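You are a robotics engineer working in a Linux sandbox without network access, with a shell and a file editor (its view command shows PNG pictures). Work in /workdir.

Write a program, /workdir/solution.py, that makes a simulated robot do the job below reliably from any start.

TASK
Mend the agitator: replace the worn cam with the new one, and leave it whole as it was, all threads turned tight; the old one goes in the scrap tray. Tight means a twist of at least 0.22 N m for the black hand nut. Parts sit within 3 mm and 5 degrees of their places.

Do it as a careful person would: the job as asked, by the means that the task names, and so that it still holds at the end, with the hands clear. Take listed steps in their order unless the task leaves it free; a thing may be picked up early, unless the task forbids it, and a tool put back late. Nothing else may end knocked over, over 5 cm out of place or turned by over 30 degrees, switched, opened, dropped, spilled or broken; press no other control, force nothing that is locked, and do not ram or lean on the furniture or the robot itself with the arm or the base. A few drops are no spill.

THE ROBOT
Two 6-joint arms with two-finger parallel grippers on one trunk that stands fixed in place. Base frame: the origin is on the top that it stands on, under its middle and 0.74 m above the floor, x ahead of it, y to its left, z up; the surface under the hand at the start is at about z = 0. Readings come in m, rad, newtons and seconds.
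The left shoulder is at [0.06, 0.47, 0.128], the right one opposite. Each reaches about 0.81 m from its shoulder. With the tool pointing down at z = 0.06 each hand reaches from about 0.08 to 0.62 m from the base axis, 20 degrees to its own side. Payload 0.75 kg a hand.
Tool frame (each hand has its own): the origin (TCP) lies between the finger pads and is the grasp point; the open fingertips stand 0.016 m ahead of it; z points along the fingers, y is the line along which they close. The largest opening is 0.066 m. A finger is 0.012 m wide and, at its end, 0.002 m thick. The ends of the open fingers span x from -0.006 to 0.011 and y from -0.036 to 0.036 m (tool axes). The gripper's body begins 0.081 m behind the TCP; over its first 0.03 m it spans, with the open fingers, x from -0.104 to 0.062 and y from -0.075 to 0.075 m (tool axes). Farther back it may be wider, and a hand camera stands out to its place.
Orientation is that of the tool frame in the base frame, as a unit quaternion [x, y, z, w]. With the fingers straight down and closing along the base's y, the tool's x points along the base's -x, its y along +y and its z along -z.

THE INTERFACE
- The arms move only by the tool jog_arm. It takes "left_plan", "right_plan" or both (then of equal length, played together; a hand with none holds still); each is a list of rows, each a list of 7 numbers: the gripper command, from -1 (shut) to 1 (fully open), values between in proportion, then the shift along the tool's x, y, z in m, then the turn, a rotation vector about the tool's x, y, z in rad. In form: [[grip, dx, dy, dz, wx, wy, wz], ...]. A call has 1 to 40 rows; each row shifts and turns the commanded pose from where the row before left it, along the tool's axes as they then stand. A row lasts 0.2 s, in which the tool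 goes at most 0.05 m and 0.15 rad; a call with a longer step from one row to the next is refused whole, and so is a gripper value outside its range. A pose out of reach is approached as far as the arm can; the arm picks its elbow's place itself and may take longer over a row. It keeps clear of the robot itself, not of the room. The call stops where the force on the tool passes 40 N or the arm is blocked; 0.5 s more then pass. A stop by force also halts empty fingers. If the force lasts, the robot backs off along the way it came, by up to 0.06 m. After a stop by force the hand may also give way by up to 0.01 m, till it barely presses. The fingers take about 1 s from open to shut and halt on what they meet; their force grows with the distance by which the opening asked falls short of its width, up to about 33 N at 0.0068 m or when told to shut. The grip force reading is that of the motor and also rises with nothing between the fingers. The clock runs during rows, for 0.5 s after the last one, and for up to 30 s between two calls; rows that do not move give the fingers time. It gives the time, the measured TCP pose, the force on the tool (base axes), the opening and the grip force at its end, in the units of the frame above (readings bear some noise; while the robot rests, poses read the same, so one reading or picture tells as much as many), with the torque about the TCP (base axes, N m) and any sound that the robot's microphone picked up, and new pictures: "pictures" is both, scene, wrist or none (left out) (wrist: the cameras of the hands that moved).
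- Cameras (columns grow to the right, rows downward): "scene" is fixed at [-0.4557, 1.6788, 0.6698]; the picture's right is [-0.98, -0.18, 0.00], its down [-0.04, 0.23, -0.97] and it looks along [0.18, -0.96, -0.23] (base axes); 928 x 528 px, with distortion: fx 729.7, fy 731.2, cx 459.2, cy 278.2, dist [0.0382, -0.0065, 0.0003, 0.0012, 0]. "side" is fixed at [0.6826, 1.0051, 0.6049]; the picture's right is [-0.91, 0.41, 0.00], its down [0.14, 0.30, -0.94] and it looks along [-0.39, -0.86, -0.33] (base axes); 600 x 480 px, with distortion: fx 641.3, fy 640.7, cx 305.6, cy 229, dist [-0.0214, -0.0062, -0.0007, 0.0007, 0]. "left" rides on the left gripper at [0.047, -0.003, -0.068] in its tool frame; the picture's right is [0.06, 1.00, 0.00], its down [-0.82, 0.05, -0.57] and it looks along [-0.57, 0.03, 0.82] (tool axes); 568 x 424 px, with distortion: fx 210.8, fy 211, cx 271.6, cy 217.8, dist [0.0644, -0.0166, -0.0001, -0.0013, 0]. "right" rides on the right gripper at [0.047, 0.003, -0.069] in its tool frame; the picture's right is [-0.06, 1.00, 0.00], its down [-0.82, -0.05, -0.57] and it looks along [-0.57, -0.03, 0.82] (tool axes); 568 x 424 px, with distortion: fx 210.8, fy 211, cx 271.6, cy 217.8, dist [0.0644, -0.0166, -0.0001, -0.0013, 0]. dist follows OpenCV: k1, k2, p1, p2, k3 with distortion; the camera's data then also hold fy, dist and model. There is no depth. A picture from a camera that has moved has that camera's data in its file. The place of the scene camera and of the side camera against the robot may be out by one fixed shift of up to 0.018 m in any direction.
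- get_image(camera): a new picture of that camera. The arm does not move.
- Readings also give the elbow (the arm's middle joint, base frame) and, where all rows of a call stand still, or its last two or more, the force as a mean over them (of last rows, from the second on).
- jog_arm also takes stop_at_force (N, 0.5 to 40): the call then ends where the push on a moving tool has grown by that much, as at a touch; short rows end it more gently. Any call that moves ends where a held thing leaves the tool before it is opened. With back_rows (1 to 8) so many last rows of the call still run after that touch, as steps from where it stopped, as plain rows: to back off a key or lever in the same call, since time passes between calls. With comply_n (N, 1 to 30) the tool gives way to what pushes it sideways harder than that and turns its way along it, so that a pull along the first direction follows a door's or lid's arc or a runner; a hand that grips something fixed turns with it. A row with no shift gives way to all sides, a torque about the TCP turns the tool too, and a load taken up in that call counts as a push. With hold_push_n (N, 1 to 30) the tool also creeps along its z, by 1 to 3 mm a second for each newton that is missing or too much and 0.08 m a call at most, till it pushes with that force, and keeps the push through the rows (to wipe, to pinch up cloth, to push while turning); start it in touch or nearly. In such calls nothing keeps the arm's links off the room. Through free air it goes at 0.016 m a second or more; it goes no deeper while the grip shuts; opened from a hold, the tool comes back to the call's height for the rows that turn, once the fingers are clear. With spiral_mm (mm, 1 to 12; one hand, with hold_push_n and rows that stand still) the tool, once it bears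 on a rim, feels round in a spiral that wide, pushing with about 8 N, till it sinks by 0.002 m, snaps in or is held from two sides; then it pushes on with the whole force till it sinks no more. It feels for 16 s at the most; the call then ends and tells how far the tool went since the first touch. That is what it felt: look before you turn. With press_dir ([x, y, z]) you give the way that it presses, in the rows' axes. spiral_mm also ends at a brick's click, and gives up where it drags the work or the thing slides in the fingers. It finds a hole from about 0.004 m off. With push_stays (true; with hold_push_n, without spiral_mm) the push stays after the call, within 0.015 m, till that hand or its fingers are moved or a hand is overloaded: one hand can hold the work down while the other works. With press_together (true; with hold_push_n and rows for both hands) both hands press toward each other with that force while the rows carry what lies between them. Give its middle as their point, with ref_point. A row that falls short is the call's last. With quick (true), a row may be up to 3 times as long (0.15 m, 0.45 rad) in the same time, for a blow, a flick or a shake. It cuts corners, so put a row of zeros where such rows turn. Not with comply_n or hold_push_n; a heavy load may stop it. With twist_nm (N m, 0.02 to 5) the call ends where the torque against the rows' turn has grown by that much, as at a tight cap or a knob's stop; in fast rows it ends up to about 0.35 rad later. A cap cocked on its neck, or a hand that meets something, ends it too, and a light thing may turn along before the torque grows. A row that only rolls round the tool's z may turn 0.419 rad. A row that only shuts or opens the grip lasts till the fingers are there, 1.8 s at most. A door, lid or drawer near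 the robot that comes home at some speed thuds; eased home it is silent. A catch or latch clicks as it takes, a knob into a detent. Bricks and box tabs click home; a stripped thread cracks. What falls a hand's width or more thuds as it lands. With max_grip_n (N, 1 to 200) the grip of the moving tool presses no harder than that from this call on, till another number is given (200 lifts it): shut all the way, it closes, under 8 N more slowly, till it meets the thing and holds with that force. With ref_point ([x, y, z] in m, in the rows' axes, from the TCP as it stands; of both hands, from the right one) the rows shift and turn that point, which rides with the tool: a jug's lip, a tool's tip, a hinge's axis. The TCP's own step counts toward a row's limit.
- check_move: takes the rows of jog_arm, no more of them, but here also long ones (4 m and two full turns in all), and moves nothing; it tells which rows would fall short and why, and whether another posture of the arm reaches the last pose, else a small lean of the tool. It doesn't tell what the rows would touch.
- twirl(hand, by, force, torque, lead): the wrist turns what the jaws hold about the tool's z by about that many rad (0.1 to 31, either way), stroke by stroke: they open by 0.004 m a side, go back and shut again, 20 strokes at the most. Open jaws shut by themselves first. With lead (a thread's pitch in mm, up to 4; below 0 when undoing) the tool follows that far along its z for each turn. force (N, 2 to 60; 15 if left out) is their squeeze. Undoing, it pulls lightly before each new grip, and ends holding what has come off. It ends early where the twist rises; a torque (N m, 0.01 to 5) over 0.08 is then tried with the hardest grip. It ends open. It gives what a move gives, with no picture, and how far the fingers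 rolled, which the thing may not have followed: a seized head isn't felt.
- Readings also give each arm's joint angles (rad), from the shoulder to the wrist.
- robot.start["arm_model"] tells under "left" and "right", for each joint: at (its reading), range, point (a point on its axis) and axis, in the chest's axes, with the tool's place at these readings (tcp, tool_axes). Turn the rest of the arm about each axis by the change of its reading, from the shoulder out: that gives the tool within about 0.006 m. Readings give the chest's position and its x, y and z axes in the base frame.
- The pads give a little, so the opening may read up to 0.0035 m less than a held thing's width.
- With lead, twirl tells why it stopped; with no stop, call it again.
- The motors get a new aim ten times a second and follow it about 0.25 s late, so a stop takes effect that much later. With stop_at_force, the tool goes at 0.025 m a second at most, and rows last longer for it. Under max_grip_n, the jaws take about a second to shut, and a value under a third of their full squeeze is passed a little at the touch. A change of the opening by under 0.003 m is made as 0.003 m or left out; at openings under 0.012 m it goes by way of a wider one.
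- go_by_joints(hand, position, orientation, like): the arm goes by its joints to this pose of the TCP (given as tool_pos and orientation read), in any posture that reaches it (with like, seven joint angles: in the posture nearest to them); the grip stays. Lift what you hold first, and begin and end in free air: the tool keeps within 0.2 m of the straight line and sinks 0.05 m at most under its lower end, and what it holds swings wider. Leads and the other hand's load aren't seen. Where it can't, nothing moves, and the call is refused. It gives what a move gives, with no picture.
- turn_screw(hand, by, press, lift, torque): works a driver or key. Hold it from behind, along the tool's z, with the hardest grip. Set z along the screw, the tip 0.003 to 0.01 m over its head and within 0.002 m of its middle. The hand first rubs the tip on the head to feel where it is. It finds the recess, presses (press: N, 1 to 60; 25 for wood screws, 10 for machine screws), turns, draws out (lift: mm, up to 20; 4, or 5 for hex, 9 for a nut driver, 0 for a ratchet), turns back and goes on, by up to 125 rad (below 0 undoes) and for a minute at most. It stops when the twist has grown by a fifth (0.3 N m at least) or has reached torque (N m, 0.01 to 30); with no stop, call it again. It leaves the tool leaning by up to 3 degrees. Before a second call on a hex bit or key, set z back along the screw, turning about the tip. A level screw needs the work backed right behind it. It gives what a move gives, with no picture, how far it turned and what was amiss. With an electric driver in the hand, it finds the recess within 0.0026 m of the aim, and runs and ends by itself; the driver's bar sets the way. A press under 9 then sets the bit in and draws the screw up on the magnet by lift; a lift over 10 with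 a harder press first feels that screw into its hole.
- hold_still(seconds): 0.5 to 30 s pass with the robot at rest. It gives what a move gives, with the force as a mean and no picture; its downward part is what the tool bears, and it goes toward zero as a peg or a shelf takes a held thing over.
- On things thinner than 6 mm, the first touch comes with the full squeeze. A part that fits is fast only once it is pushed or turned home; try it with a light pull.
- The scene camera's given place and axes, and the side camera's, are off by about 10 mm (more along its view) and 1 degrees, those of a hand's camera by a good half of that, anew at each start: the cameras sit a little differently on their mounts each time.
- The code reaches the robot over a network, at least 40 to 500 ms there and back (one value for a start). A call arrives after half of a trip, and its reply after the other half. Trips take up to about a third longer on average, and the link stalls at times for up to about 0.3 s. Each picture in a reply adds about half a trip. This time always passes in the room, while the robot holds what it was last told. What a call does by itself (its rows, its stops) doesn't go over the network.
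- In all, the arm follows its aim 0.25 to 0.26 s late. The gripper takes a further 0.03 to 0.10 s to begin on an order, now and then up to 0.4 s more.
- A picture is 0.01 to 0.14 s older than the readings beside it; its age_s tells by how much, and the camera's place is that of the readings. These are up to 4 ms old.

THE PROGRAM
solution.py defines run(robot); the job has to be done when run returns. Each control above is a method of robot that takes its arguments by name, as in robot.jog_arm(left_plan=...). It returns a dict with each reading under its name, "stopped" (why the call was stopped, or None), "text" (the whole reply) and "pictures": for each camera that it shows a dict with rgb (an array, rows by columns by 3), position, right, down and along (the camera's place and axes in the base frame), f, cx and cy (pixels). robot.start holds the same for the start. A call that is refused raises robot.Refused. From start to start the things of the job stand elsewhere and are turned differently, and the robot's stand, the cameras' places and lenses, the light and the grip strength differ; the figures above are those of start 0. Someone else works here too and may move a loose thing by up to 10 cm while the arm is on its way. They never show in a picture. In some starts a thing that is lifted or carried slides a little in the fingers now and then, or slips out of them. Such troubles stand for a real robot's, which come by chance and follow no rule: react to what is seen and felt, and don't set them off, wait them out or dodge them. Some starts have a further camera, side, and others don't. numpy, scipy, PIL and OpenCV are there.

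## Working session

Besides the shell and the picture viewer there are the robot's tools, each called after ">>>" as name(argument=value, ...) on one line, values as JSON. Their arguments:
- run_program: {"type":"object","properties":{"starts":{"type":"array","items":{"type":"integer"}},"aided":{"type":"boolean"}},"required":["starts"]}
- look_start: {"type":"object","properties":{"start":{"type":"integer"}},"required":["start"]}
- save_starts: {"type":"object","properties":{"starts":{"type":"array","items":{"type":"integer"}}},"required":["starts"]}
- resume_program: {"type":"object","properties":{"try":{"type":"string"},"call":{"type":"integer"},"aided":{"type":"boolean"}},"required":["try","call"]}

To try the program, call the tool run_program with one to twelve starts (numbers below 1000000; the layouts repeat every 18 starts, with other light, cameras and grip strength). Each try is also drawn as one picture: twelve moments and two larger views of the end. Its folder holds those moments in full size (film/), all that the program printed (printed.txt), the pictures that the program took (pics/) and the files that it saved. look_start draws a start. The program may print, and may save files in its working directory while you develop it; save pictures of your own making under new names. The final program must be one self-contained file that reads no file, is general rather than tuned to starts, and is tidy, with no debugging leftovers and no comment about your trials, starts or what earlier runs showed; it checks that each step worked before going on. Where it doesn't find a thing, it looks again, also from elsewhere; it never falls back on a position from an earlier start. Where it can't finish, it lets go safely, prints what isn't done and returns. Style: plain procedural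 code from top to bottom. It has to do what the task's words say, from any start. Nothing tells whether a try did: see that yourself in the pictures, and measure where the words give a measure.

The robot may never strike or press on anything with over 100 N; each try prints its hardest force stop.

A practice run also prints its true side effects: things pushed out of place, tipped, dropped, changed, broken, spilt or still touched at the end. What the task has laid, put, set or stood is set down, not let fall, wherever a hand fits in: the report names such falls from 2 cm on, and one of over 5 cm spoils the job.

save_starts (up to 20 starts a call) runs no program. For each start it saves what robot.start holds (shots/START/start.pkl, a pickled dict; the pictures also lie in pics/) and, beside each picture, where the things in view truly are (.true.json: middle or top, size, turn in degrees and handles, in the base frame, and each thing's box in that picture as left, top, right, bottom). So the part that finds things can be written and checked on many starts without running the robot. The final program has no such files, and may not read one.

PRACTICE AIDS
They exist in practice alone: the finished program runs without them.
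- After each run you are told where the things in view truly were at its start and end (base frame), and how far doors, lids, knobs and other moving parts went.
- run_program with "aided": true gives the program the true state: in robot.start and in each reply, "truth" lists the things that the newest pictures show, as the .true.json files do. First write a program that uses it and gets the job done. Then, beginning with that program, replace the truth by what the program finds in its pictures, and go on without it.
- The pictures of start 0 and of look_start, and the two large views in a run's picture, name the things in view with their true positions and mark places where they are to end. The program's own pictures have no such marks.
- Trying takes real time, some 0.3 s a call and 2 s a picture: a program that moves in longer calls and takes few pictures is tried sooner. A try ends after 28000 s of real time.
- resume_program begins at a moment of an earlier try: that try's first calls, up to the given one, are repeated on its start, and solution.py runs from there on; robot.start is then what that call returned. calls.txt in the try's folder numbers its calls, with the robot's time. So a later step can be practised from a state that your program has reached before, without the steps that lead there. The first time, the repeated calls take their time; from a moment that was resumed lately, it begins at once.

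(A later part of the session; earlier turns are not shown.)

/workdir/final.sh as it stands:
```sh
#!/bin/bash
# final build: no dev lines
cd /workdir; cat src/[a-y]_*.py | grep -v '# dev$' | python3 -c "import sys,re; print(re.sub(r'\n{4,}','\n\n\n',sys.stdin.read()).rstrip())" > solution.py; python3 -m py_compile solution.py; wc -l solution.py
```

>>> run_program(starts=[273,275,21,39,57,75,31,49,23,40,276,282], aided=true)

```text
start 273: the program ran to its end; ended at 974 s after 641 calls; force stops 0; side effects: none; picture: runs/069_start273/film.png
truly, at the start (base frame, m): agitator base middle [0.257, -0.001, 0.096], turned -78.0 degrees; agitator auger middle [0.257, -0.001, 0.09], turned -78.0 degrees; new cam middle [0.295, 0.285, 0.016], turned -90.0 degrees; thrust ring middle [0.257, -0.001, 0.153], turned -78.0 degrees; black hand nut middle [0.257, -0.001, 0.169], turned -78.0 degrees; blue softener cap middle [0.257, -0.001, 0.201], turned -78.0 degrees; worn cam middle [0.257, -0.001, 0.136], turned -78.0 degrees; scrap tray top [0.311, -0.236, 0.005], turned -82.0 degrees; scrap tray middle [0.311, -0.236, 0.015], turned -82.0 degrees; spares tray middle [0.315, 0.24, 0.007], turned -90.0 degrees; agitator leaflet middle [0.543, -0.047, 0.133], turned -91.0 degrees
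truly, at the end (base frame, m): agitator base middle [0.26, -0.009, 0.096], turned -76.0 degrees; agitator auger middle [0.26, -0.009, 0.09], turned -76.0 degrees; new cam middle [0.26, -0.009, 0.136], turned -75.0 degrees; thrust ring middle [0.26, -0.009, 0.153], turned -77.0 degrees; black hand nut middle [0.26, -0.009, 0.169], turned -104.0 degrees; blue softener cap middle [0.26, -0.009, 0.201], turned -78.0 degrees; worn cam middle [0.314, -0.235, 0.016], turned -101.0 degrees; scrap tray top [0.311, -0.236, 0.005], turned -82.0 degrees; scrap tray middle [0.311, -0.236, 0.015], turned -82.0 degrees; spares tray middle [0.315, 0.24, 0.007], turned -90.0 degrees
The nut is tight, at a twist of 0.59 N m.
The agitator is mended, and the worn cam lies in the scrap tray.

start 275: the program ran to its end; ended at 770 s after 598 calls; force stops 0; side effects: none; picture: runs/069_start275/film.png
truly, at the start (base frame, m): agitator base middle [0.18, -0.115, 0.096], turned -80.0 degrees; agitator auger middle [0.18, -0.115, 0.09], turned -80.0 degrees; new cam middle [0.245, 0.235, 0.016], turned -90.0 degrees; thrust ring middle [0.18, -0.115, 0.153], turned -80.0 degrees; black hand nut middle [0.18, -0.115, 0.169], turned -80.0 degrees; blue softener cap middle [0.18, -0.115, 0.201], turned -80.0 degrees; worn cam middle [0.18, -0.115, 0.136], turned -80.0 degrees; scrap tray top [0.263, -0.328, 0.005], turned -93.0 degrees; scrap tray middle [0.263, -0.328, 0.015], turned -93.0 degrees; agitator leaflet middle [0.479, -0.036, 0.133], turned -95.0 degrees; spares tray middle [0.265, 0.19, 0.007], turned -90.0 degrees
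truly, at the end (base frame, m): agitator base middle [0.183, -0.117, 0.096], turned -80.0 degrees; agitator auger middle [0.184, -0.118, 0.09], turned -78.0 degrees; new cam middle [0.183, -0.118, 0.136], turned -168.0 degrees; thrust ring middle [0.184, -0.117, 0.153], turned -77.0 degrees; black hand nut middle [0.183, -0.117, 0.169], turned -120.0 degrees; blue softener cap middle [0.183, -0.117, 0.201], turned -76.0 degrees; worn cam middle [0.264, -0.327, 0.016], turned -112.0 degrees; scrap tray top [0.263, -0.328, 0.005], turned -93.0 degrees; scrap tray middle [0.263, -0.328, 0.015], turned -93.0 degrees; spares tray middle [0.265, 0.19, 0.007], turned -90.0 degrees
The nut is tight, at a twist of 0.52 N m.
The agitator is mended, and the worn cam lies in the scrap tray.

start 21: the program ran to its end; ended at 920 s after 614 calls; force stops 0; side effects: none; picture: runs/069_start21/film.png
truly, at the start (base frame, m): agitator base middle [0.257, -0.001, 0.096], turned -78.0 degrees; agitator auger middle [0.257, -0.001, 0.09], turned -78.0 degrees; new cam middle [0.295, 0.285, 0.016], turned -90.0 degrees; thrust ring middle [0.257, -0.001, 0.153], turned -78.0 degrees; black hand nut middle [0.257, -0.001, 0.169], turned -78.0 degrees; blue softener cap middle [0.257, -0.001, 0.201], turned -78.0 degrees; worn cam middle [0.257, -0.001, 0.136], turned -78.0 degrees; scrap tray top [0.311, -0.236, 0.005], turned -82.0 degrees; spares tray middle [0.315, 0.24, 0.007], turned -90.0 degrees; scrap tray middle [0.311, -0.236, 0.015], turned -82.0 degrees; agitator leaflet middle [0.543, -0.047, 0.133], turned -91.0 degrees
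truly, at the end (base frame, m): agitator base middle [0.261, -0.006, 0.096], turned -77.0 degrees; agitator auger middle [0.261, -0.006, 0.09], turned -76.0 degrees; new cam middle [0.261, -0.006, 0.136], turned -76.0 degrees; thrust ring middle [0.261, -0.007, 0.153], turned -77.0 degrees; black hand nut middle [0.261, -0.006, 0.169], turned -107.0 degrees; blue softener cap middle [0.261, -0.006, 0.201], turned -78.0 degrees; worn cam middle [0.316, -0.234, 0.016], turned -102.0 degrees; scrap tray top [0.311, -0.236, 0.005], turned -82.0 degrees; scrap tray middle [0.311, -0.236, 0.015], turned -82.0 degrees; spares tray middle [0.315, 0.24, 0.007], turned -90.0 degrees
The nut is tight, at a twist of 0.58 N m.
The agitator is mended, and the worn cam lies in the scrap tray.

start 39: the program ran to its end; ended at 740 s after 590 calls; force stops 0; side effects: none; picture: runs/069_start39/film.png
truly, at the start (base frame, m): agitator base middle [0.257, -0.001, 0.096], turned -78.0 degrees; agitator auger middle [0.257, -0.001, 0.09], turned -78.0 degrees; new cam middle [0.295, 0.285, 0.016], turned -90.0 degrees; thrust ring middle [0.257, -0.001, 0.153], turned -78.0 degrees; black hand nut middle [0.257, -0.001, 0.169], turned -78.0 degrees; blue softener cap middle [0.257, -0.001, 0.201], turned -78.0 degrees; worn cam middle [0.257, -0.001, 0.136], turned -78.0 degrees; scrap tray top [0.311, -0.236, 0.005], turned -82.0 degrees; spares tray middle [0.315, 0.24, 0.007], turned -90.0 degrees; scrap tray middle [0.311, -0.236, 0.015], turned -82.0 degrees; agitator leaflet middle [0.543, -0.047, 0.133], turned -91.0 degrees
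truly, at the end (base frame, m): agitator base middle [0.261, -0.007, 0.096], turned -77.0 degrees; agitator auger middle [0.262, -0.007, 0.09], turned -76.0 degrees; new cam middle [0.261, -0.008, 0.136], turned -77.0 degrees; thrust ring middle [0.261, -0.008, 0.153], turned -77.0 degrees; black hand nut middle [0.261, -0.007, 0.169], turned -108.0 degrees; blue softener cap middle [0.261, -0.007, 0.201], turned -77.0 degrees; worn cam middle [0.313, -0.234, 0.016], turned -102.0 degrees; scrap tray top [0.311, -0.236, 0.005], turned -82.0 degrees; scrap tray middle [0.311, -0.236, 0.015], turned -82.0 degrees; spares tray middle [0.315, 0.24, 0.007], turned -90.0 degrees
The nut is tight, at a twist of 0.58 N m.
The agitator is mended, and the worn cam lies in the scrap tray.

start 57: the program ran to its end; ended at 775 s after 597 calls; force stops 0; side effects: none; picture: runs/069_start57/film.png
truly, at the start (base frame, m): agitator base middle [0.257, -0.001, 0.096], turned -78.0 degrees; agitator auger middle [0.257, -0.001, 0.09], turned -78.0 degrees; new cam middle [0.295, 0.285, 0.016], turned -90.0 degrees; thrust ring middle [0.257, -0.001, 0.153], turned -78.0 degrees; black hand nut middle [0.257, -0.001, 0.169], turned -78.0 degrees; blue softener cap middle [0.257, -0.001, 0.201], turned -78.0 degrees; worn cam middle [0.257, -0.001, 0.136], turned -78.0 degrees; scrap tray top [0.311, -0.236, 0.005], turned -82.0 degrees; spares tray middle [0.315, 0.24, 0.007], turned -90.0 degrees; scrap tray middle [0.311, -0.236, 0.015], turned -82.0 degrees; agitator leaflet middle [0.543, -0.047, 0.133], turned -91.0 degrees
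truly, at the end (base frame, m): agitator base middle [0.261, -0.008, 0.096], turned -77.0 degrees; agitator auger middle [0.261, -0.009, 0.09], turned -76.0 degrees; new cam middle [0.261, -0.009, 0.136], turned -77.0 degrees; thrust ring middle [0.261, -0.009, 0.153], turned -77.0 degrees; black hand nut middle [0.261, -0.008, 0.169], turned -107.0 degrees; blue softener cap middle [0.261, -0.008, 0.201], turned -78.0 degrees; worn cam middle [0.314, -0.237, 0.016], turned -102.0 degrees; scrap tray top [0.311, -0.236, 0.005], turned -82.0 degrees; scrap tray middle [0.311, -0.236, 0.015], turned -82.0 degrees; spares tray middle [0.315, 0.24, 0.007], turned -90.0 degrees
The nut is tight, at a twist of 0.62 N m.
The agitator is mended, and the worn cam lies in the scrap tray.

start 75: the program ran to its end; ended at 965 s after 614 calls; force stops 0; side effects: none; picture: runs/069_start75/film.png
truly, at the start (base frame, m): agitator base middle [0.257, -0.001, 0.096], turned -78.0 degrees; agitator auger middle [0.257, -0.001, 0.09], turned -78.0 degrees; new cam middle [0.295, 0.285, 0.016], turned -90.0 degrees; thrust ring middle [0.257, -0.001, 0.153], turned -78.0 degrees; black hand nut middle [0.257, -0.001, 0.169], turned -78.0 degrees; blue softener cap middle [0.257, -0.001, 0.201], turned -78.0 degrees; worn cam middle [0.257, -0.001, 0.136], turned -78.0 degrees; scrap tray top [0.311, -0.236, 0.005], turned -82.0 degrees; spares tray middle [0.315, 0.24, 0.007], turned -90.0 degrees; scrap tray middle [0.311, -0.236, 0.015], turned -82.0 degrees; agitator leaflet middle [0.543, -0.047, 0.133], turned -91.0 degrees
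truly, at the end (base frame, m): agitator base middle [0.26, -0.006, 0.096], turned -76.0 degrees; agitator auger middle [0.26, -0.006, 0.09], turned -75.0 degrees; new cam middle [0.261, -0.006, 0.136], turned -78.0 degrees; thrust ring middle [0.26, -0.006, 0.153], turned -77.0 degrees; black hand nut middle [0.26, -0.006, 0.169], turned -104.0 degrees; blue softener cap middle [0.26, -0.006, 0.201], turned -76.0 degrees; worn cam middle [0.311, -0.237, 0.016], turned -100.0 degrees; scrap tray top [0.311, -0.236, 0.005], turned -82.0 degrees; scrap tray middle [0.311, -0.236, 0.015], turned -82.0 degrees; spares tray middle [0.315, 0.24, 0.007], turned -90.0 degrees
The nut is tight, at a twist of 0.56 N m.
The agitator is mended, and the worn cam lies in the scrap tray.

start 31: the program ran to its end; ended at 844 s after 592 calls; force stops 0; side effects: none; picture: runs/069_start31/film.png
truly, at the start (base frame, m): agitator base middle [0.26, 0.025, 0.096], turned -89.0 degrees; agitator auger middle [0.26, 0.025, 0.09], turned -89.0 degrees; new cam middle [0.245, 0.335, 0.016], turned -90.0 degrees; thrust ring middle [0.26, 0.025, 0.153], turned -89.0 degrees; black hand nut middle [0.26, 0.025, 0.169], turned -89.0 degrees; blue softener cap middle [0.26, 0.025, 0.201], turned -89.0 degrees; worn cam middle [0.26, 0.025, 0.136], turned -89.0 degrees; scrap tray top [0.245, -0.17, 0.005], turned -110.0 degrees; spares tray middle [0.265, 0.29, 0.007], turned -90.0 degrees; agitator leaflet middle [0.485, 0.007, 0.133], turned -88.0 degrees; scrap tray middle [0.245, -0.17, 0.015], turned -110.0 degrees
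truly, at the end (base frame, m): agitator base middle [0.261, 0.037, 0.096], turned -88.0 degrees; agitator auger middle [0.261, 0.038, 0.09], turned -85.0 degrees; new cam middle [0.261, 0.037, 0.136], turned -87.0 degrees; thrust ring middle [0.261, 0.038, 0.153], turned -85.0 degrees; black hand nut middle [0.261, 0.037, 0.169], turned -128.0 degrees; blue softener cap middle [0.261, 0.037, 0.201], turned -89.0 degrees; worn cam middle [0.241, -0.182, 0.016], turned -96.0 degrees; scrap tray top [0.245, -0.17, 0.005], turned -110.0 degrees; spares tray middle [0.265, 0.29, 0.007], turned -90.0 degrees; scrap tray middle [0.245, -0.17, 0.015], turned -110.0 degrees
The nut is tight, at a twist of 0.61 N m.
The agitator is mended, and the worn cam lies in the scrap tray.

start 49: the program ran to its end; ended at 910 s after 638 calls; force stops 0; side effects: none; picture: runs/069_start49/film.png
truly, at the start (base frame, m): agitator base middle [0.26, 0.025, 0.096], turned -89.0 degrees; agitator auger middle [0.26, 0.025, 0.09], turned -89.0 degrees; new cam middle [0.245, 0.335, 0.016], turned -90.0 degrees; thrust ring middle [0.26, 0.025, 0.153], turned -89.0 degrees; black hand nut middle [0.26, 0.025, 0.169], turned -89.0 degrees; blue softener cap middle [0.26, 0.025, 0.201], turned -89.0 degrees; worn cam middle [0.26, 0.025, 0.136], turned -89.0 degrees; scrap tray top [0.245, -0.17, 0.005], turned -110.0 degrees; scrap tray middle [0.245, -0.17, 0.015], turned -110.0 degrees; agitator leaflet middle [0.485, 0.007, 0.133], turned -88.0 degrees; spares tray middle [0.265, 0.29, 0.007], turned -90.0 degrees
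truly, at the end (base frame, m): agitator base middle [0.263, 0.036, 0.096], turned -87.0 degrees; agitator auger middle [0.263, 0.037, 0.09], turned -86.0 degrees; new cam middle [0.263, 0.037, 0.136], turned -88.0 degrees; thrust ring middle [0.263, 0.037, 0.153], turned -91.0 degrees; black hand nut middle [0.263, 0.036, 0.169], turned -127.0 degrees; blue softener cap middle [0.263, 0.036, 0.201], turned -91.0 degrees; worn cam middle [0.242, -0.182, 0.016], turned -98.0 degrees; scrap tray top [0.245, -0.17, 0.005], turned -110.0 degrees; spares tray middle [0.265, 0.29, 0.007], turned -90.0 degrees; scrap tray middle [0.245, -0.17, 0.015], turned -110.0 degrees
The nut is tight, at a twist of 0.56 N m.
The agitator is mended, and the worn cam lies in the scrap tray.

start 23: the program ran to its end; ended at 959 s after 601 calls; force stops 0; side effects: none; picture: runs/069_start23/film.png
truly, at the start (base frame, m): agitator base middle [0.18, -0.115, 0.096], turned -80.0 degrees; agitator auger middle [0.18, -0.115, 0.09], turned -80.0 degrees; new cam middle [0.245, 0.235, 0.016], turned -90.0 degrees; thrust ring middle [0.18, -0.115, 0.153], turned -80.0 degrees; black hand nut middle [0.18, -0.115, 0.169], turned -80.0 degrees; blue softener cap middle [0.18, -0.115, 0.201], turned -80.0 degrees; worn cam middle [0.18, -0.115, 0.136], turned -80.0 degrees; scrap tray top [0.263, -0.328, 0.005], turned -93.0 degrees; scrap tray middle [0.263, -0.328, 0.015], turned -93.0 degrees; agitator leaflet middle [0.479, -0.036, 0.133], turned -95.0 degrees; spares tray middle [0.265, 0.19, 0.007], turned -90.0 degrees
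truly, at the end (base frame, m): agitator base middle [0.182, -0.116, 0.096], turned -79.0 degrees; agitator auger middle [0.182, -0.117, 0.09], turned -78.0 degrees; new cam middle [0.181, -0.117, 0.136], turned -167.0 degrees; thrust ring middle [0.181, -0.116, 0.153], turned -46.0 degrees; black hand nut middle [0.182, -0.116, 0.169], turned -152.0 degrees; blue softener cap middle [0.182, -0.116, 0.201], turned -76.0 degrees; worn cam middle [0.26, -0.327, 0.016], turned -114.0 degrees; scrap tray top [0.263, -0.328, 0.005], turned -93.0 degrees; scrap tray middle [0.263, -0.328, 0.015], turned -93.0 degrees; spares tray middle [0.265, 0.19, 0.007], turned -90.0 degrees
The nut is tight, at a twist of 0.57 N m.
The agitator is mended, and the worn cam lies in the scrap tray.

start 40: the program ran to its end; ended at 806 s after 657 calls; force stops 0; side effects: none; picture: runs/069_start40/film.png
truly, at the start (base frame, m): agitator base middle [0.185, -0.09, 0.096], turned -91.0 degrees; agitator auger middle [0.185, -0.09, 0.09], turned -91.0 degrees; new cam middle [0.245, 0.235, 0.016], turned -90.0 degrees; thrust ring middle [0.185, -0.09, 0.153], turned -91.0 degrees; black hand nut middle [0.185, -0.09, 0.169], turned -91.0 degrees; blue softener cap middle [0.185, -0.09, 0.201], turned -91.0 degrees; worn cam middle [0.185, -0.09, 0.136], turned -91.0 degrees; scrap tray top [0.243, -0.326, 0.005], turned -91.0 degrees; scrap tray middle [0.243, -0.326, 0.015], turned -91.0 degrees; agitator leaflet middle [0.477, -0.068, 0.133], turned -87.0 degrees; spares tray middle [0.265, 0.19, 0.007], turned -90.0 degrees
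truly, at the end (base frame, m): agitator base middle [0.188, -0.099, 0.096], turned -90.0 degrees; agitator auger middle [0.188, -0.099, 0.09], turned -88.0 degrees; new cam middle [0.187, -0.098, 0.136], turned -87.0 degrees; thrust ring middle [0.188, -0.099, 0.153], turned -83.0 degrees; black hand nut middle [0.188, -0.099, 0.169], turned -135.0 degrees; blue softener cap middle [0.188, -0.099, 0.201], turned -92.0 degrees; worn cam middle [0.239, -0.329, 0.016], turned -120.0 degrees; scrap tray top [0.243, -0.326, 0.005], turned -91.0 degrees; scrap tray middle [0.243, -0.326, 0.015], turned -91.0 degrees; spares tray middle [0.265, 0.19, 0.007], turned -90.0 degrees; agitator leaflet middle [0.477, -0.068, 0.133], turned -87.0 degrees
The nut is tight, at a twist of 0.54 N m.
The agitator is mended, and the worn cam lies in the scrap tray.

start 276: the program ran to its end; ended at 1057 s after 642 calls; force stops 0; side effects: none; picture: runs/069_start276/film.png
truly, at the start (base frame, m): agitator base middle [0.252, 0.007, 0.096], turned -109.0 degrees; agitator auger middle [0.252, 0.007, 0.09], turned -109.0 degrees; new cam middle [0.245, 0.285, 0.016], turned -90.0 degrees; thrust ring middle [0.252, 0.007, 0.153], turned -109.0 degrees; black hand nut middle [0.252, 0.007, 0.169], turned -109.0 degrees; blue softener cap middle [0.252, 0.007, 0.201], turned -109.0 degrees; worn cam middle [0.252, 0.007, 0.136], turned -109.0 degrees; scrap tray top [0.241, -0.277, 0.005], turned -75.0 degrees; spares tray middle [0.265, 0.24, 0.007], turned -90.0 degrees; agitator leaflet middle [0.494, -0.036, 0.133], turned -90.0 degrees; scrap tray middle [0.241, -0.277, 0.015], turned -75.0 degrees
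truly, at the end (base frame, m): agitator base middle [0.256, 0.013, 0.096], turned -108.0 degrees; agitator auger middle [0.257, 0.014, 0.09], turned -107.0 degrees; new cam middle [0.257, 0.014, 0.136], turned -107.0 degrees; thrust ring middle [0.256, 0.013, 0.153], turned -170.0 degrees; black hand nut middle [0.256, 0.013, 0.169], turned -157.0 degrees; blue softener cap middle [0.256, 0.013, 0.201], turned -105.0 degrees; worn cam middle [0.244, -0.276, 0.016], turned -126.0 degrees; scrap tray top [0.241, -0.277, 0.005], turned -75.0 degrees; scrap tray middle [0.241, -0.277, 0.015], turned -75.0 degrees; spares tray middle [0.265, 0.24, 0.007], turned -90.0 degrees
Trying again because there is no room for the hand at the ring.
The nut is tight, at a twist of 0.67 N m.
The agitator is mended, and the worn cam lies in the scrap tray.

start 282: the program ran to its end; ended at 922 s after 623 calls; force stops 0; side effects: none; picture: runs/069_start282/film.png
truly, at the start (base frame, m): agitator base middle [0.189, -0.028, 0.096], turned -109.0 degrees; agitator auger middle [0.189, -0.028, 0.09], turned -109.0 degrees; new cam middle [0.195, 0.285, 0.016], turned -90.0 degrees; thrust ring middle [0.189, -0.028, 0.153], turned -109.0 degrees; black hand nut middle [0.189, -0.028, 0.169], turned -109.0 degrees; blue softener cap middle [0.189, -0.028, 0.201], turned -109.0 degrees; worn cam middle [0.189, -0.028, 0.136], turned -109.0 degrees; scrap tray top [0.204, -0.257, 0.005], turned -109.0 degrees; agitator leaflet middle [0.421, -0.015, 0.133], turned -92.0 degrees; scrap tray middle [0.204, -0.257, 0.015], turned -109.0 degrees; spares tray middle [0.215, 0.24, 0.007], turned -90.0 degrees
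truly, at the end (base frame, m): agitator base middle [0.195, -0.037, 0.096], turned -109.0 degrees; agitator auger middle [0.195, -0.037, 0.09], turned -103.0 degrees; new cam middle [0.195, -0.037, 0.136], turned -107.0 degrees; thrust ring middle [0.195, -0.036, 0.153], turned 113.0 degrees; black hand nut middle [0.195, -0.037, 0.169], turned 162.0 degrees; blue softener cap middle [0.195, -0.037, 0.201], turned -109.0 degrees; worn cam middle [0.204, -0.257, 0.016], turned -113.0 degrees; scrap tray top [0.204, -0.257, 0.005], turned -109.0 degrees; scrap tray middle [0.204, -0.257, 0.015], turned -109.0 degrees; spares tray middle [0.215, 0.24, 0.007], turned -90.0 degrees; agitator leaflet middle [0.421, -0.015, 0.133], turned -92.0 degrees
Trying again because the ring slipped out of the fingers.
The nut is tight, at a twist of 0.58 N m.
The agitator is mended, and the worn cam lies in the scrap tray.
```

```bash
cd /workdir && ./final.sh; grep -H 'TROUBLE\|WARNING\|GAVE' runs/069_*/dbg.txt | cut -c1-170
```

```text
1890 solution.py
runs/069_start276/dbg.txt:[366 580s] TROUBLE mount left ring there is no room for the hand at the ring
runs/069_start282/dbg.txt:[169 265s] TROUBLE put_aside right ring the ring slipped out of the fingers
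```

```bash
cd /workdir && ./final.sh && python3 lint.py | head -6; cp solution.py final_070.py; cp -r src src_070; diff final_065.py final_070.py | grep '^>'
```

```text
1890 solution.py
unused top: ['run']
  long take_fallen 33
set_up unused {'name'}    
inspect unused {'name'}    
long lines []
[]
> def fit_foot(pic, parts, stack, cover=None):
>     """The agitator's axis moved to where its foot is now; the parts on it hide some of the foot."""
>     solids = stack_solids(parts)
>     fit = fit_shape(pic, lambda eye: [('white', disc_edges(eye, solids))], stack['position'], stack['axes'],
>     foot = fit_foot(pic, parts, upright(at_height(near, 0.0)), cover)
>     if not -0.0055 < width - 2 * PARTS[name][0] < (0.0105 if 'cam' in name else 0.002):
>         pic = photo(hand)
>         stack = fit_stack(pic, S['on'], stack['position']) or fit_foot(pic, S['on'], stack) or look_at_stack(hand)
>             S['tried'].append(bearing(hand, fit['position']))
>             fit = fit_foot(pic, S['on'], stack, cover)
>         stack = S['stack'][hand] = fit_foot(photo(hand), S['on'], stack) or stack
>     if abs(width - 0.048) > 0.006:
```

>>> run_program(starts=[284,285,286,287,288,289,290,291,292,293,294,295])

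```text
start 284: the program ran to its end; ended at 743 s after 588 calls; force stops 0; side effects: none; picture: runs/070_start284/film.png
truly, at the start (base frame, m): agitator base middle [0.199, -0.01, 0.096], turned -123.0 degrees; agitator auger middle [0.199, -0.01, 0.09], turned -123.0 degrees; new cam middle [0.295, 0.285, 0.016], turned -90.0 degrees; thrust ring middle [0.199, -0.01, 0.153], turned -123.0 degrees; black hand nut middle [0.199, -0.01, 0.169], turned -123.0 degrees; blue softener cap middle [0.199, -0.01, 0.201], turned -123.0 degrees; worn cam middle [0.199, -0.01, 0.136], turned -123.0 degrees; scrap tray top [0.285, -0.279, 0.005], turned -87.0 degrees; spares tray middle [0.315, 0.24, 0.007], turned -90.0 degrees; scrap tray middle [0.285, -0.279, 0.015], turned -87.0 degrees; agitator leaflet middle [0.526, -0.024, 0.133], turned -89.0 degrees
truly, at the end (base frame, m): agitator base middle [0.203, -0.022, 0.096], turned -121.0 degrees; agitator auger middle [0.203, -0.022, 0.09], turned -119.0 degrees; new cam middle [0.203, -0.022, 0.136], turned -121.0 degrees; thrust ring middle [0.203, -0.022, 0.153], turned -124.0 degrees; black hand nut middle [0.203, -0.022, 0.169], turned -165.0 degrees; blue softener cap middle [0.203, -0.022, 0.201], turned -123.0 degrees; worn cam middle [0.288, -0.28, 0.016], turned -155.0 degrees; scrap tray top [0.285, -0.279, 0.005], turned -87.0 degrees; scrap tray middle [0.285, -0.279, 0.015], turned -87.0 degrees; spares tray middle [0.315, 0.24, 0.007], turned -90.0 degrees
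The nut is tight, at a twist of 0.49 N m.
The agitator is mended, and the worn cam lies in the scrap tray.

start 285: the program ran to its end; ended at 890 s after 618 calls; force stops 0; side effects: none; picture: runs/070_start285/film.png
truly, at the start (base frame, m): agitator base middle [0.23, -0.024, 0.096], turned -139.0 degrees; agitator auger middle [0.23, -0.024, 0.09], turned -139.0 degrees; new cam middle [0.295, 0.285, 0.016], turned -90.0 degrees; thrust ring middle [0.23, -0.024, 0.153], turned -139.0 degrees; black hand nut middle [0.23, -0.024, 0.169], turned -139.0 degrees; blue softener cap middle [0.23, -0.024, 0.201], turned -139.0 degrees; worn cam middle [0.23, -0.024, 0.136], turned -139.0 degrees; scrap tray top [0.293, -0.264, 0.005], turned -67.0 degrees; scrap tray middle [0.293, -0.264, 0.015], turned -67.0 degrees; spares tray middle [0.315, 0.24, 0.007], turned -90.0 degrees; agitator leaflet middle [0.527, -0.047, 0.133], turned -93.0 degrees
truly, at the end (base frame, m): agitator base middle [0.229, -0.034, 0.096], turned -144.0 degrees; agitator auger middle [0.229, -0.034, 0.09], turned -144.0 degrees; new cam middle [0.229, -0.034, 0.136], turned -145.0 degrees; thrust ring middle [0.228, -0.034, 0.153], turned -147.0 degrees; black hand nut middle [0.229, -0.034, 0.169], turned 170.0 degrees; blue softener cap middle [0.229, -0.034, 0.201], turned 175.0 degrees; worn cam middle [0.292, -0.265, 0.016], turned -176.0 degrees; scrap tray top [0.293, -0.264, 0.005], turned -67.0 degrees; scrap tray middle [0.293, -0.264, 0.015], turned -67.0 degrees; spares tray middle [0.315, 0.24, 0.007], turned -90.0 degrees
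Trying again because the cap slipped out of the fingers.
The nut is tight, at a twist of 0.62 N m.
The agitator is mended, and the worn cam lies in the scrap tray.

start 286: the program ran to its end; ended at 788 s after 574 calls; force stops 0; side effects: none; picture: runs/070_start286/film.png
truly, at the start (base frame, m): agitator base middle [0.207, 0.004, 0.096], turned -108.0 degrees; agitator auger middle [0.207, 0.004, 0.09], turned -108.0 degrees; new cam middle [0.195, 0.285, 0.016], turned -90.0 degrees; thrust ring middle [0.207, 0.004, 0.153], turned -108.0 degrees; black hand nut middle [0.207, 0.004, 0.169], turned -108.0 degrees; blue softener cap middle [0.207, 0.004, 0.201], turned -108.0 degrees; worn cam middle [0.207, 0.004, 0.136], turned -108.0 degrees; scrap tray top [0.191, -0.283, 0.005], turned -77.0 degrees; agitator leaflet middle [0.442, -0.02, 0.133], turned -90.0 degrees; spares tray middle [0.215, 0.24, 0.007], turned -90.0 degrees; scrap tray middle [0.191, -0.283, 0.015], turned -77.0 degrees
truly, at the end (base frame, m): agitator base middle [0.21, 0.008, 0.096], turned -108.0 degrees; agitator auger middle [0.211, 0.008, 0.09], turned -110.0 degrees; new cam middle [0.21, 0.008, 0.136], turned -109.0 degrees; thrust ring middle [0.211, 0.008, 0.153], turned -140.0 degrees; black hand nut middle [0.21, 0.008, 0.169], turned -161.0 degrees; blue softener cap middle [0.21, 0.008, 0.201], turned -108.0 degrees; worn cam middle [0.191, -0.283, 0.016], turned -116.0 degrees; scrap tray top [0.191, -0.283, 0.005], turned -77.0 degrees; scrap tray middle [0.191, -0.283, 0.015], turned -77.0 degrees; spares tray middle [0.215, 0.24, 0.007], turned -90.0 degrees
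The nut is tight, at a twist of 0.61 N m.
The agitator is mended, and the worn cam lies in the scrap tray.

start 287: the program ran to its end; ended at 906 s after 562 calls; force stops 0; side effects: none; picture: runs/070_start287/film.png
truly, at the start (base frame, m): agitator base middle [0.251, 0.017, 0.096], turned -82.0 degrees; agitator auger middle [0.251, 0.017, 0.09], turned -82.0 degrees; new cam middle [0.295, 0.285, 0.016], turned -90.0 degrees; thrust ring middle [0.251, 0.017, 0.153], turned -82.0 degrees; black hand nut middle [0.251, 0.017, 0.169], turned -82.0 degrees; blue softener cap middle [0.251, 0.017, 0.201], turned -82.0 degrees; worn cam middle [0.251, 0.017, 0.136], turned -82.0 degrees; scrap tray top [0.277, -0.258, 0.005], turned -99.0 degrees; spares tray middle [0.315, 0.24, 0.007], turned -90.0 degrees; scrap tray middle [0.277, -0.258, 0.015], turned -99.0 degrees; agitator leaflet middle [0.542, -0.018, 0.133], turned -89.0 degrees
truly, at the end (base frame, m): agitator base middle [0.255, 0.025, 0.096], turned -82.0 degrees; agitator auger middle [0.256, 0.025, 0.09], turned -84.0 degrees; new cam middle [0.256, 0.025, 0.136], turned -83.0 degrees; thrust ring middle [0.255, 0.025, 0.153], turned -81.0 degrees; black hand nut middle [0.255, 0.025, 0.169], turned -127.0 degrees; blue softener cap middle [0.255, 0.025, 0.201], turned -82.0 degrees; worn cam middle [0.277, -0.258, 0.016], turned -106.0 degrees; scrap tray top [0.277, -0.258, 0.005], turned -99.0 degrees; scrap tray middle [0.277, -0.258, 0.015], turned -99.0 degrees; spares tray middle [0.315, 0.24, 0.007], turned -90.0 degrees
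The nut is tight, at a twist of 0.53 N m.
The agitator is mended, and the worn cam lies in the scrap tray.

start 288: the program ran to its end; ended at 751 s after 597 calls; force stops 0; side effects: none; picture: runs/070_start288/film.png
truly, at the start (base frame, m): agitator base middle [0.218, -0.028, 0.096], turned -53.0 degrees; agitator auger middle [0.218, -0.028, 0.09], turned -53.0 degrees; new cam middle [0.295, 0.285, 0.016], turned -90.0 degrees; thrust ring middle [0.218, -0.028, 0.153], turned -53.0 degrees; black hand nut middle [0.218, -0.028, 0.169], turned -53.0 degrees; blue softener cap middle [0.218, -0.028, 0.201], turned -53.0 degrees; worn cam middle [0.218, -0.028, 0.136], turned -53.0 degrees; scrap tray top [0.308, -0.278, 0.005], turned -115.0 degrees; scrap tray middle [0.308, -0.278, 0.015], turned -115.0 degrees; spares tray middle [0.315, 0.24, 0.007], turned -90.0 degrees; agitator leaflet middle [0.53, -0.021, 0.133], turned -95.0 degrees
truly, at the end (base frame, m): agitator base middle [0.221, -0.034, 0.096], turned -53.0 degrees; agitator auger middle [0.222, -0.034, 0.09], turned -53.0 degrees; new cam middle [0.222, -0.034, 0.136], turned -146.0 degrees; thrust ring middle [0.222, -0.034, 0.153], turned -53.0 degrees; black hand nut middle [0.221, -0.034, 0.169], turned -87.0 degrees; blue softener cap middle [0.221, -0.034, 0.201], turned -53.0 degrees; worn cam middle [0.312, -0.275, 0.016], turned -87.0 degrees; scrap tray top [0.308, -0.278, 0.005], turned -115.0 degrees; scrap tray middle [0.308, -0.278, 0.015], turned -115.0 degrees; spares tray middle [0.315, 0.24, 0.007], turned -90.0 degrees
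The nut is tight, at a twist of 0.64 N m.
The agitator is mended, and the worn cam lies in the scrap tray.

start 289: the program ran to its end; ended at 870 s after 590 calls; force stops 0; side effects: none; picture: runs/070_start289/film.png
truly, at the start (base frame, m): agitator base middle [0.243, 0.013, 0.096], turned -105.0 degrees; agitator auger middle [0.243, 0.013, 0.09], turned -105.0 degrees; new cam middle [0.295, 0.285, 0.016], turned -90.0 degrees; thrust ring middle [0.243, 0.013, 0.153], turned -105.0 degrees; black hand nut middle [0.243, 0.013, 0.169], turned -105.0 degrees; blue softener cap middle [0.243, 0.013, 0.201], turned -105.0 degrees; worn cam middle [0.243, 0.013, 0.136], turned -105.0 degrees; scrap tray top [0.286, -0.235, 0.005], turned -90.0 degrees; spares tray middle [0.315, 0.24, 0.007], turned -90.0 degrees; scrap tray middle [0.286, -0.235, 0.015], turned -90.0 degrees; agitator leaflet middle [0.541, -0.028, 0.133], turned -91.0 degrees
truly, at the end (base frame, m): agitator base middle [0.251, 0.019, 0.096], turned -105.0 degrees; agitator auger middle [0.251, 0.019, 0.09], turned -104.0 degrees; new cam middle [0.251, 0.019, 0.136], turned -106.0 degrees; thrust ring middle [0.251, 0.019, 0.153], turned -102.0 degrees; black hand nut middle [0.251, 0.019, 0.169], turned -134.0 degrees; blue softener cap middle [0.251, 0.019, 0.201], turned -104.0 degrees; worn cam middle [0.286, -0.234, 0.016], turned -118.0 degrees; scrap tray top [0.286, -0.235, 0.005], turned -90.0 degrees; scrap tray middle [0.286, -0.235, 0.015], turned -90.0 degrees; spares tray middle [0.315, 0.24, 0.007], turned -90.0 degrees
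The nut is tight, at a twist of 0.57 N m.
The agitator is mended, and the worn cam lies in the scrap tray.

start 290: the program ran to its end; ended at 883 s after 594 calls; force stops 0; side effects: none; picture: runs/070_start290/film.png
truly, at the start (base frame, m): agitator base middle [0.228, -0.017, 0.096], turned -127.0 degrees; agitator auger middle [0.228, -0.017, 0.09], turned -127.0 degrees; new cam middle [0.295, 0.285, 0.016], turned -90.0 degrees; thrust ring middle [0.228, -0.017, 0.153], turned -127.0 degrees; black hand nut middle [0.228, -0.017, 0.169], turned -127.0 degrees; blue softener cap middle [0.228, -0.017, 0.201], turned -127.0 degrees; worn cam middle [0.228, -0.017, 0.136], turned -127.0 degrees; scrap tray top [0.307, -0.251, 0.005], turned -83.0 degrees; scrap tray middle [0.307, -0.251, 0.015], turned -83.0 degrees; spares tray middle [0.315, 0.24, 0.007], turned -90.0 degrees; agitator leaflet middle [0.528, -0.023, 0.133], turned -93.0 degrees
truly, at the end (base frame, m): agitator base middle [0.233, -0.026, 0.096], turned -128.0 degrees; agitator auger middle [0.233, -0.026, 0.09], turned -129.0 degrees; new cam middle [0.232, -0.026, 0.136], turned -115.0 degrees; thrust ring middle [0.234, -0.026, 0.153], turned -149.0 degrees; black hand nut middle [0.233, -0.026, 0.169], turned -176.0 degrees; blue softener cap middle [0.233, -0.026, 0.201], turned -128.0 degrees; worn cam middle [0.306, -0.251, 0.016], turned -152.0 degrees; scrap tray top [0.307, -0.251, 0.005], turned -83.0 degrees; scrap tray middle [0.307, -0.251, 0.015], turned -83.0 degrees; spares tray middle [0.315, 0.24, 0.007], turned -90.0 degrees
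The nut is tight, at a twist of 0.56 N m.
The agitator is mended, and the worn cam lies in the scrap tray.

start 291: the program ran to its end; ended at 879 s after 590 calls; force stops 0; side effects: none; picture: runs/070_start291/film.png
truly, at the start (base frame, m): agitator base middle [0.257, -0.001, 0.096], turned -78.0 degrees; agitator auger middle [0.257, -0.001, 0.09], turned -78.0 degrees; new cam middle [0.295, 0.285, 0.016], turned -90.0 degrees; thrust ring middle [0.257, -0.001, 0.153], turned -78.0 degrees; black hand nut middle [0.257, -0.001, 0.169], turned -78.0 degrees; blue softener cap middle [0.257, -0.001, 0.201], turned -78.0 degrees; worn cam middle [0.257, -0.001, 0.136], turned -78.0 degrees; scrap tray top [0.311, -0.236, 0.005], turned -82.0 degrees; spares tray middle [0.315, 0.24, 0.007], turned -90.0 degrees; scrap tray middle [0.311, -0.236, 0.015], turned -82.0 degrees; agitator leaflet middle [0.543, -0.047, 0.133], turned -91.0 degrees
truly, at the end (base frame, m): agitator base middle [0.26, -0.007, 0.096], turned -75.0 degrees; agitator auger middle [0.26, -0.007, 0.09], turned -74.0 degrees; new cam middle [0.26, -0.007, 0.136], turned -79.0 degrees; thrust ring middle [0.26, -0.007, 0.153], turned -76.0 degrees; black hand nut middle [0.26, -0.007, 0.169], turned -103.0 degrees; blue softener cap middle [0.26, -0.007, 0.201], turned -78.0 degrees; worn cam middle [0.314, -0.235, 0.016], turned -101.0 degrees; scrap tray top [0.311, -0.236, 0.005], turned -82.0 degrees; scrap tray middle [0.311, -0.236, 0.015], turned -82.0 degrees; spares tray middle [0.315, 0.24, 0.007], turned -90.0 degrees
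The nut is tight, at a twist of 0.53 N m.
The agitator is mended, and the worn cam lies in the scrap tray.

start 292: the program ran to its end; ended at 832 s after 640 calls; force stops 0; side effects: none; picture: runs/070_start292/film.png
truly, at the start (base frame, m): agitator base middle [0.185, -0.09, 0.096], turned -91.0 degrees; agitator auger middle [0.185, -0.09, 0.09], turned -91.0 degrees; new cam middle [0.245, 0.235, 0.016], turned -90.0 degrees; thrust ring middle [0.185, -0.09, 0.153], turned -91.0 degrees; black hand nut middle [0.185, -0.09, 0.169], turned -91.0 degrees; blue softener cap middle [0.185, -0.09, 0.201], turned -91.0 degrees; worn cam middle [0.185, -0.09, 0.136], turned -91.0 degrees; scrap tray top [0.243, -0.326, 0.005], turned -91.0 degrees; scrap tray middle [0.243, -0.326, 0.015], turned -91.0 degrees; agitator leaflet middle [0.477, -0.068, 0.133], turned -87.0 degrees; spares tray middle [0.265, 0.19, 0.007], turned -90.0 degrees
truly, at the end (base frame, m): agitator base middle [0.188, -0.099, 0.096], turned -89.0 degrees; agitator auger middle [0.189, -0.099, 0.09], turned -87.0 degrees; new cam middle [0.188, -0.099, 0.136], turned -88.0 degrees; thrust ring middle [0.188, -0.098, 0.153], turned -90.0 degrees; black hand nut middle [0.188, -0.099, 0.169], turned -134.0 degrees; blue softener cap middle [0.188, -0.099, 0.201], turned -91.0 degrees; worn cam middle [0.24, -0.325, 0.016], turned -122.0 degrees; scrap tray top [0.243, -0.326, 0.005], turned -91.0 degrees; scrap tray middle [0.243, -0.326, 0.015], turned -91.0 degrees; spares tray middle [0.265, 0.19, 0.007], turned -90.0 degrees; agitator leaflet middle [0.477, -0.068, 0.133], turned -87.0 degrees
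The nut is tight, at a twist of 0.50 N m.
The agitator is mended, and the worn cam lies in the scrap tray.

start 293: the program ran to its end; ended at 876 s after 618 calls; force stops 0; side effects: none; picture: runs/070_start293/film.png
truly, at the start (base frame, m): agitator base middle [0.18, -0.115, 0.096], turned -80.0 degrees; agitator auger middle [0.18, -0.115, 0.09], turned -80.0 degrees; new cam middle [0.245, 0.235, 0.016], turned -90.0 degrees; thrust ring middle [0.18, -0.115, 0.153], turned -80.0 degrees; black hand nut middle [0.18, -0.115, 0.169], turned -80.0 degrees; blue softener cap middle [0.18, -0.115, 0.201], turned -80.0 degrees; worn cam middle [0.18, -0.115, 0.136], turned -80.0 degrees; scrap tray top [0.263, -0.328, 0.005], turned -93.0 degrees; scrap tray middle [0.263, -0.328, 0.015], turned -93.0 degrees; agitator leaflet middle [0.479, -0.036, 0.133], turned -95.0 degrees; spares tray middle [0.265, 0.19, 0.007], turned -90.0 degrees
truly, at the end (base frame, m): agitator base middle [0.183, -0.12, 0.096], turned -82.0 degrees; agitator auger middle [0.184, -0.12, 0.09], turned -84.0 degrees; new cam middle [0.183, -0.12, 0.136], turned -175.0 degrees; thrust ring middle [0.183, -0.119, 0.153], turned -69.0 degrees; black hand nut middle [0.183, -0.12, 0.169], turned -135.0 degrees; blue softener cap middle [0.183, -0.12, 0.201], turned -81.0 degrees; worn cam middle [0.264, -0.324, 0.016], turned -118.0 degrees; scrap tray top [0.263, -0.328, 0.005], turned -93.0 degrees; scrap tray middle [0.263, -0.328, 0.015], turned -93.0 degrees; spares tray middle [0.265, 0.19, 0.007], turned -90.0 degrees
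The nut is tight, at a twist of 0.55 N m.
The agitator is mended, and the worn cam lies in the scrap tray.

start 294: the program ran to its end; ended at 708 s after 578 calls; force stops 0; side effects: none; picture: runs/070_start294/film.png
truly, at the start (base frame, m): agitator base middle [0.252, 0.007, 0.096], turned -109.0 degrees; agitator auger middle [0.252, 0.007, 0.09], turned -109.0 degrees; new cam middle [0.245, 0.285, 0.016], turned -90.0 degrees; thrust ring middle [0.252, 0.007, 0.153], turned -109.0 degrees; black hand nut middle [0.252, 0.007, 0.169], turned -109.0 degrees; blue softener cap middle [0.252, 0.007, 0.201], turned -109.0 degrees; worn cam middle [0.252, 0.007, 0.136], turned -109.0 degrees; scrap tray top [0.241, -0.277, 0.005], turned -75.0 degrees; agitator leaflet middle [0.494, -0.036, 0.133], turned -90.0 degrees; spares tray middle [0.265, 0.24, 0.007], turned -90.0 degrees; scrap tray middle [0.241, -0.277, 0.015], turned -75.0 degrees
truly, at the end (base frame, m): agitator base middle [0.256, 0.013, 0.096], turned -107.0 degrees; agitator auger middle [0.256, 0.013, 0.09], turned -106.0 degrees; new cam middle [0.256, 0.013, 0.136], turned -107.0 degrees; thrust ring middle [0.256, 0.013, 0.153], turned -103.0 degrees; black hand nut middle [0.256, 0.013, 0.169], turned -129.0 degrees; blue softener cap middle [0.256, 0.013, 0.201], turned -105.0 degrees; worn cam middle [0.241, -0.279, 0.016], turned -123.0 degrees; scrap tray top [0.241, -0.277, 0.005], turned -75.0 degrees; scrap tray middle [0.241, -0.277, 0.015], turned -75.0 degrees; spares tray middle [0.265, 0.24, 0.007], turned -90.0 degrees
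The nut is tight, at a twist of 0.51 N m.
The agitator is mended, and the worn cam lies in the scrap tray.

start 295: the program ran to its end; ended at 769 s after 626 calls; force stops 0; side effects: none; picture: runs/070_start295/film.png
truly, at the start (base frame, m): agitator base middle [0.173, 0.008, 0.096], turned -80.0 degrees; agitator auger middle [0.173, 0.008, 0.09], turned -80.0 degrees; new cam middle [0.195, 0.285, 0.016], turned -90.0 degrees; thrust ring middle [0.173, 0.008, 0.153], turned -80.0 degrees; black hand nut middle [0.173, 0.008, 0.169], turned -80.0 degrees; blue softener cap middle [0.173, 0.008, 0.201], turned -80.0 degrees; worn cam middle [0.173, 0.008, 0.136], turned -80.0 degrees; scrap tray top [0.199, -0.243, 0.005], turned -108.0 degrees; agitator leaflet middle [0.439, -0.041, 0.133], turned -88.0 degrees; spares tray middle [0.215, 0.24, 0.007], turned -90.0 degrees; scrap tray middle [0.199, -0.243, 0.015], turned -108.0 degrees
truly, at the end (base frame, m): agitator base middle [0.177, 0.016, 0.096], turned -79.0 degrees; agitator auger middle [0.177, 0.017, 0.09], turned -77.0 degrees; new cam middle [0.177, 0.017, 0.136], turned -171.0 degrees; thrust ring middle [0.177, 0.017, 0.153], turned -77.0 degrees; black hand nut middle [0.177, 0.016, 0.169], turned -137.0 degrees; blue softener cap middle [0.177, 0.016, 0.201], turned -77.0 degrees; worn cam middle [0.199, -0.243, 0.016], turned -96.0 degrees; scrap tray top [0.199, -0.243, 0.005], turned -108.0 degrees; scrap tray middle [0.199, -0.243, 0.015], turned -108.0 degrees; spares tray middle [0.215, 0.24, 0.007], turned -90.0 degrees; agitator leaflet middle [0.439, -0.041, 0.133], turned -88.0 degrees
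The nut is tight, at a twist of 0.47 N m.
The agitator is mended, and the worn cam lies in the scrap tray.
```

View /workdir/runs/070_start285/film.png

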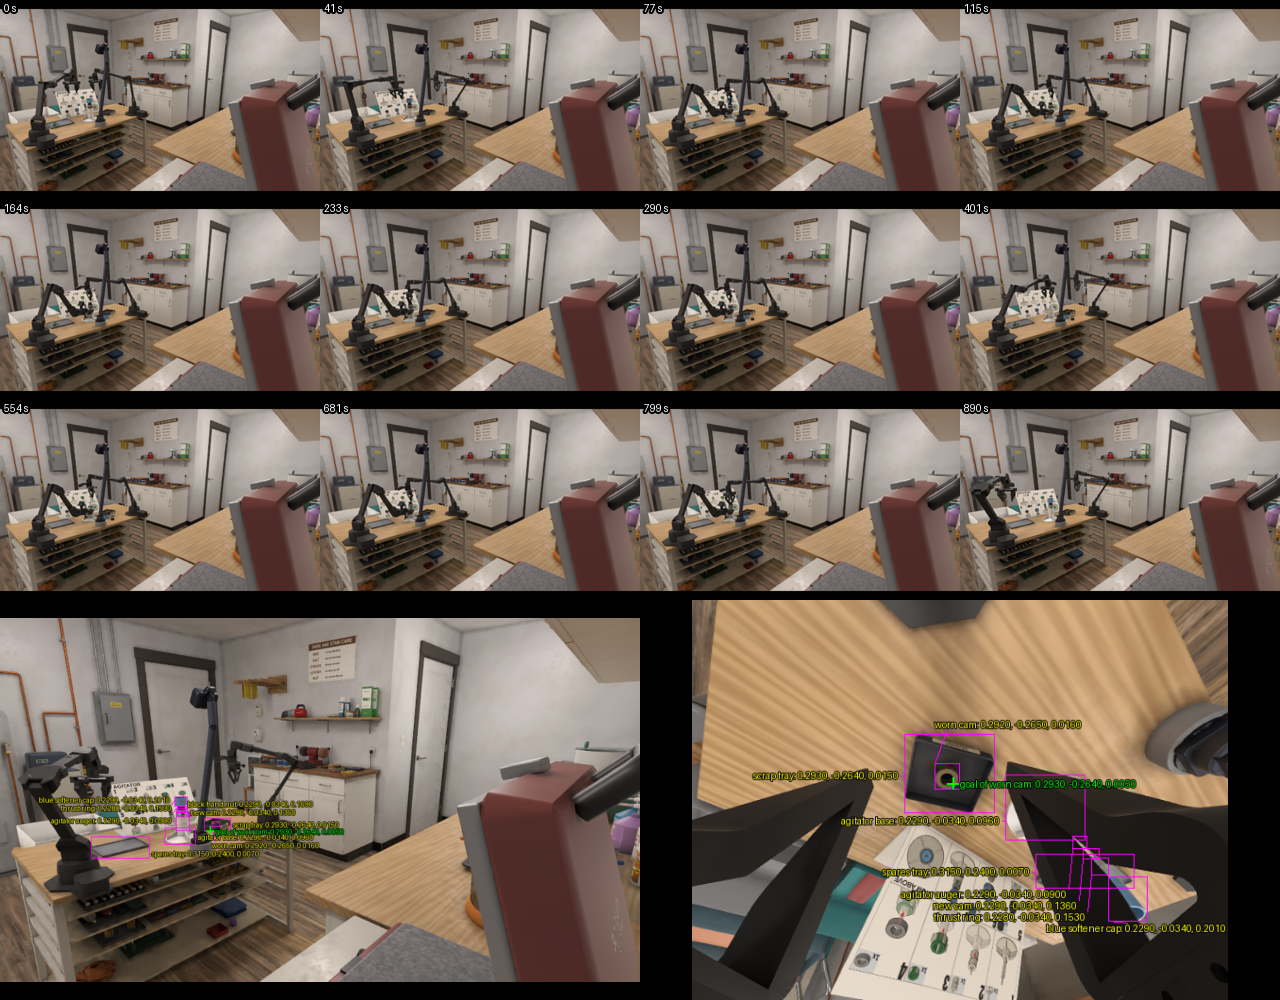

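```bash
cd /workdir; cmp solution.py final_070.py && cmp solution.py runs/070_start295/solution.py && echo "solution.py is the tested file"; grep -nE "open\(|pickle|truth|note\(|dev_|# dev" solution.py; grep -hi "hardest\|fall\|fell" runs/070_*/printed.txt | sort | uniq -c
```

```text
solution.py is the tested file
```

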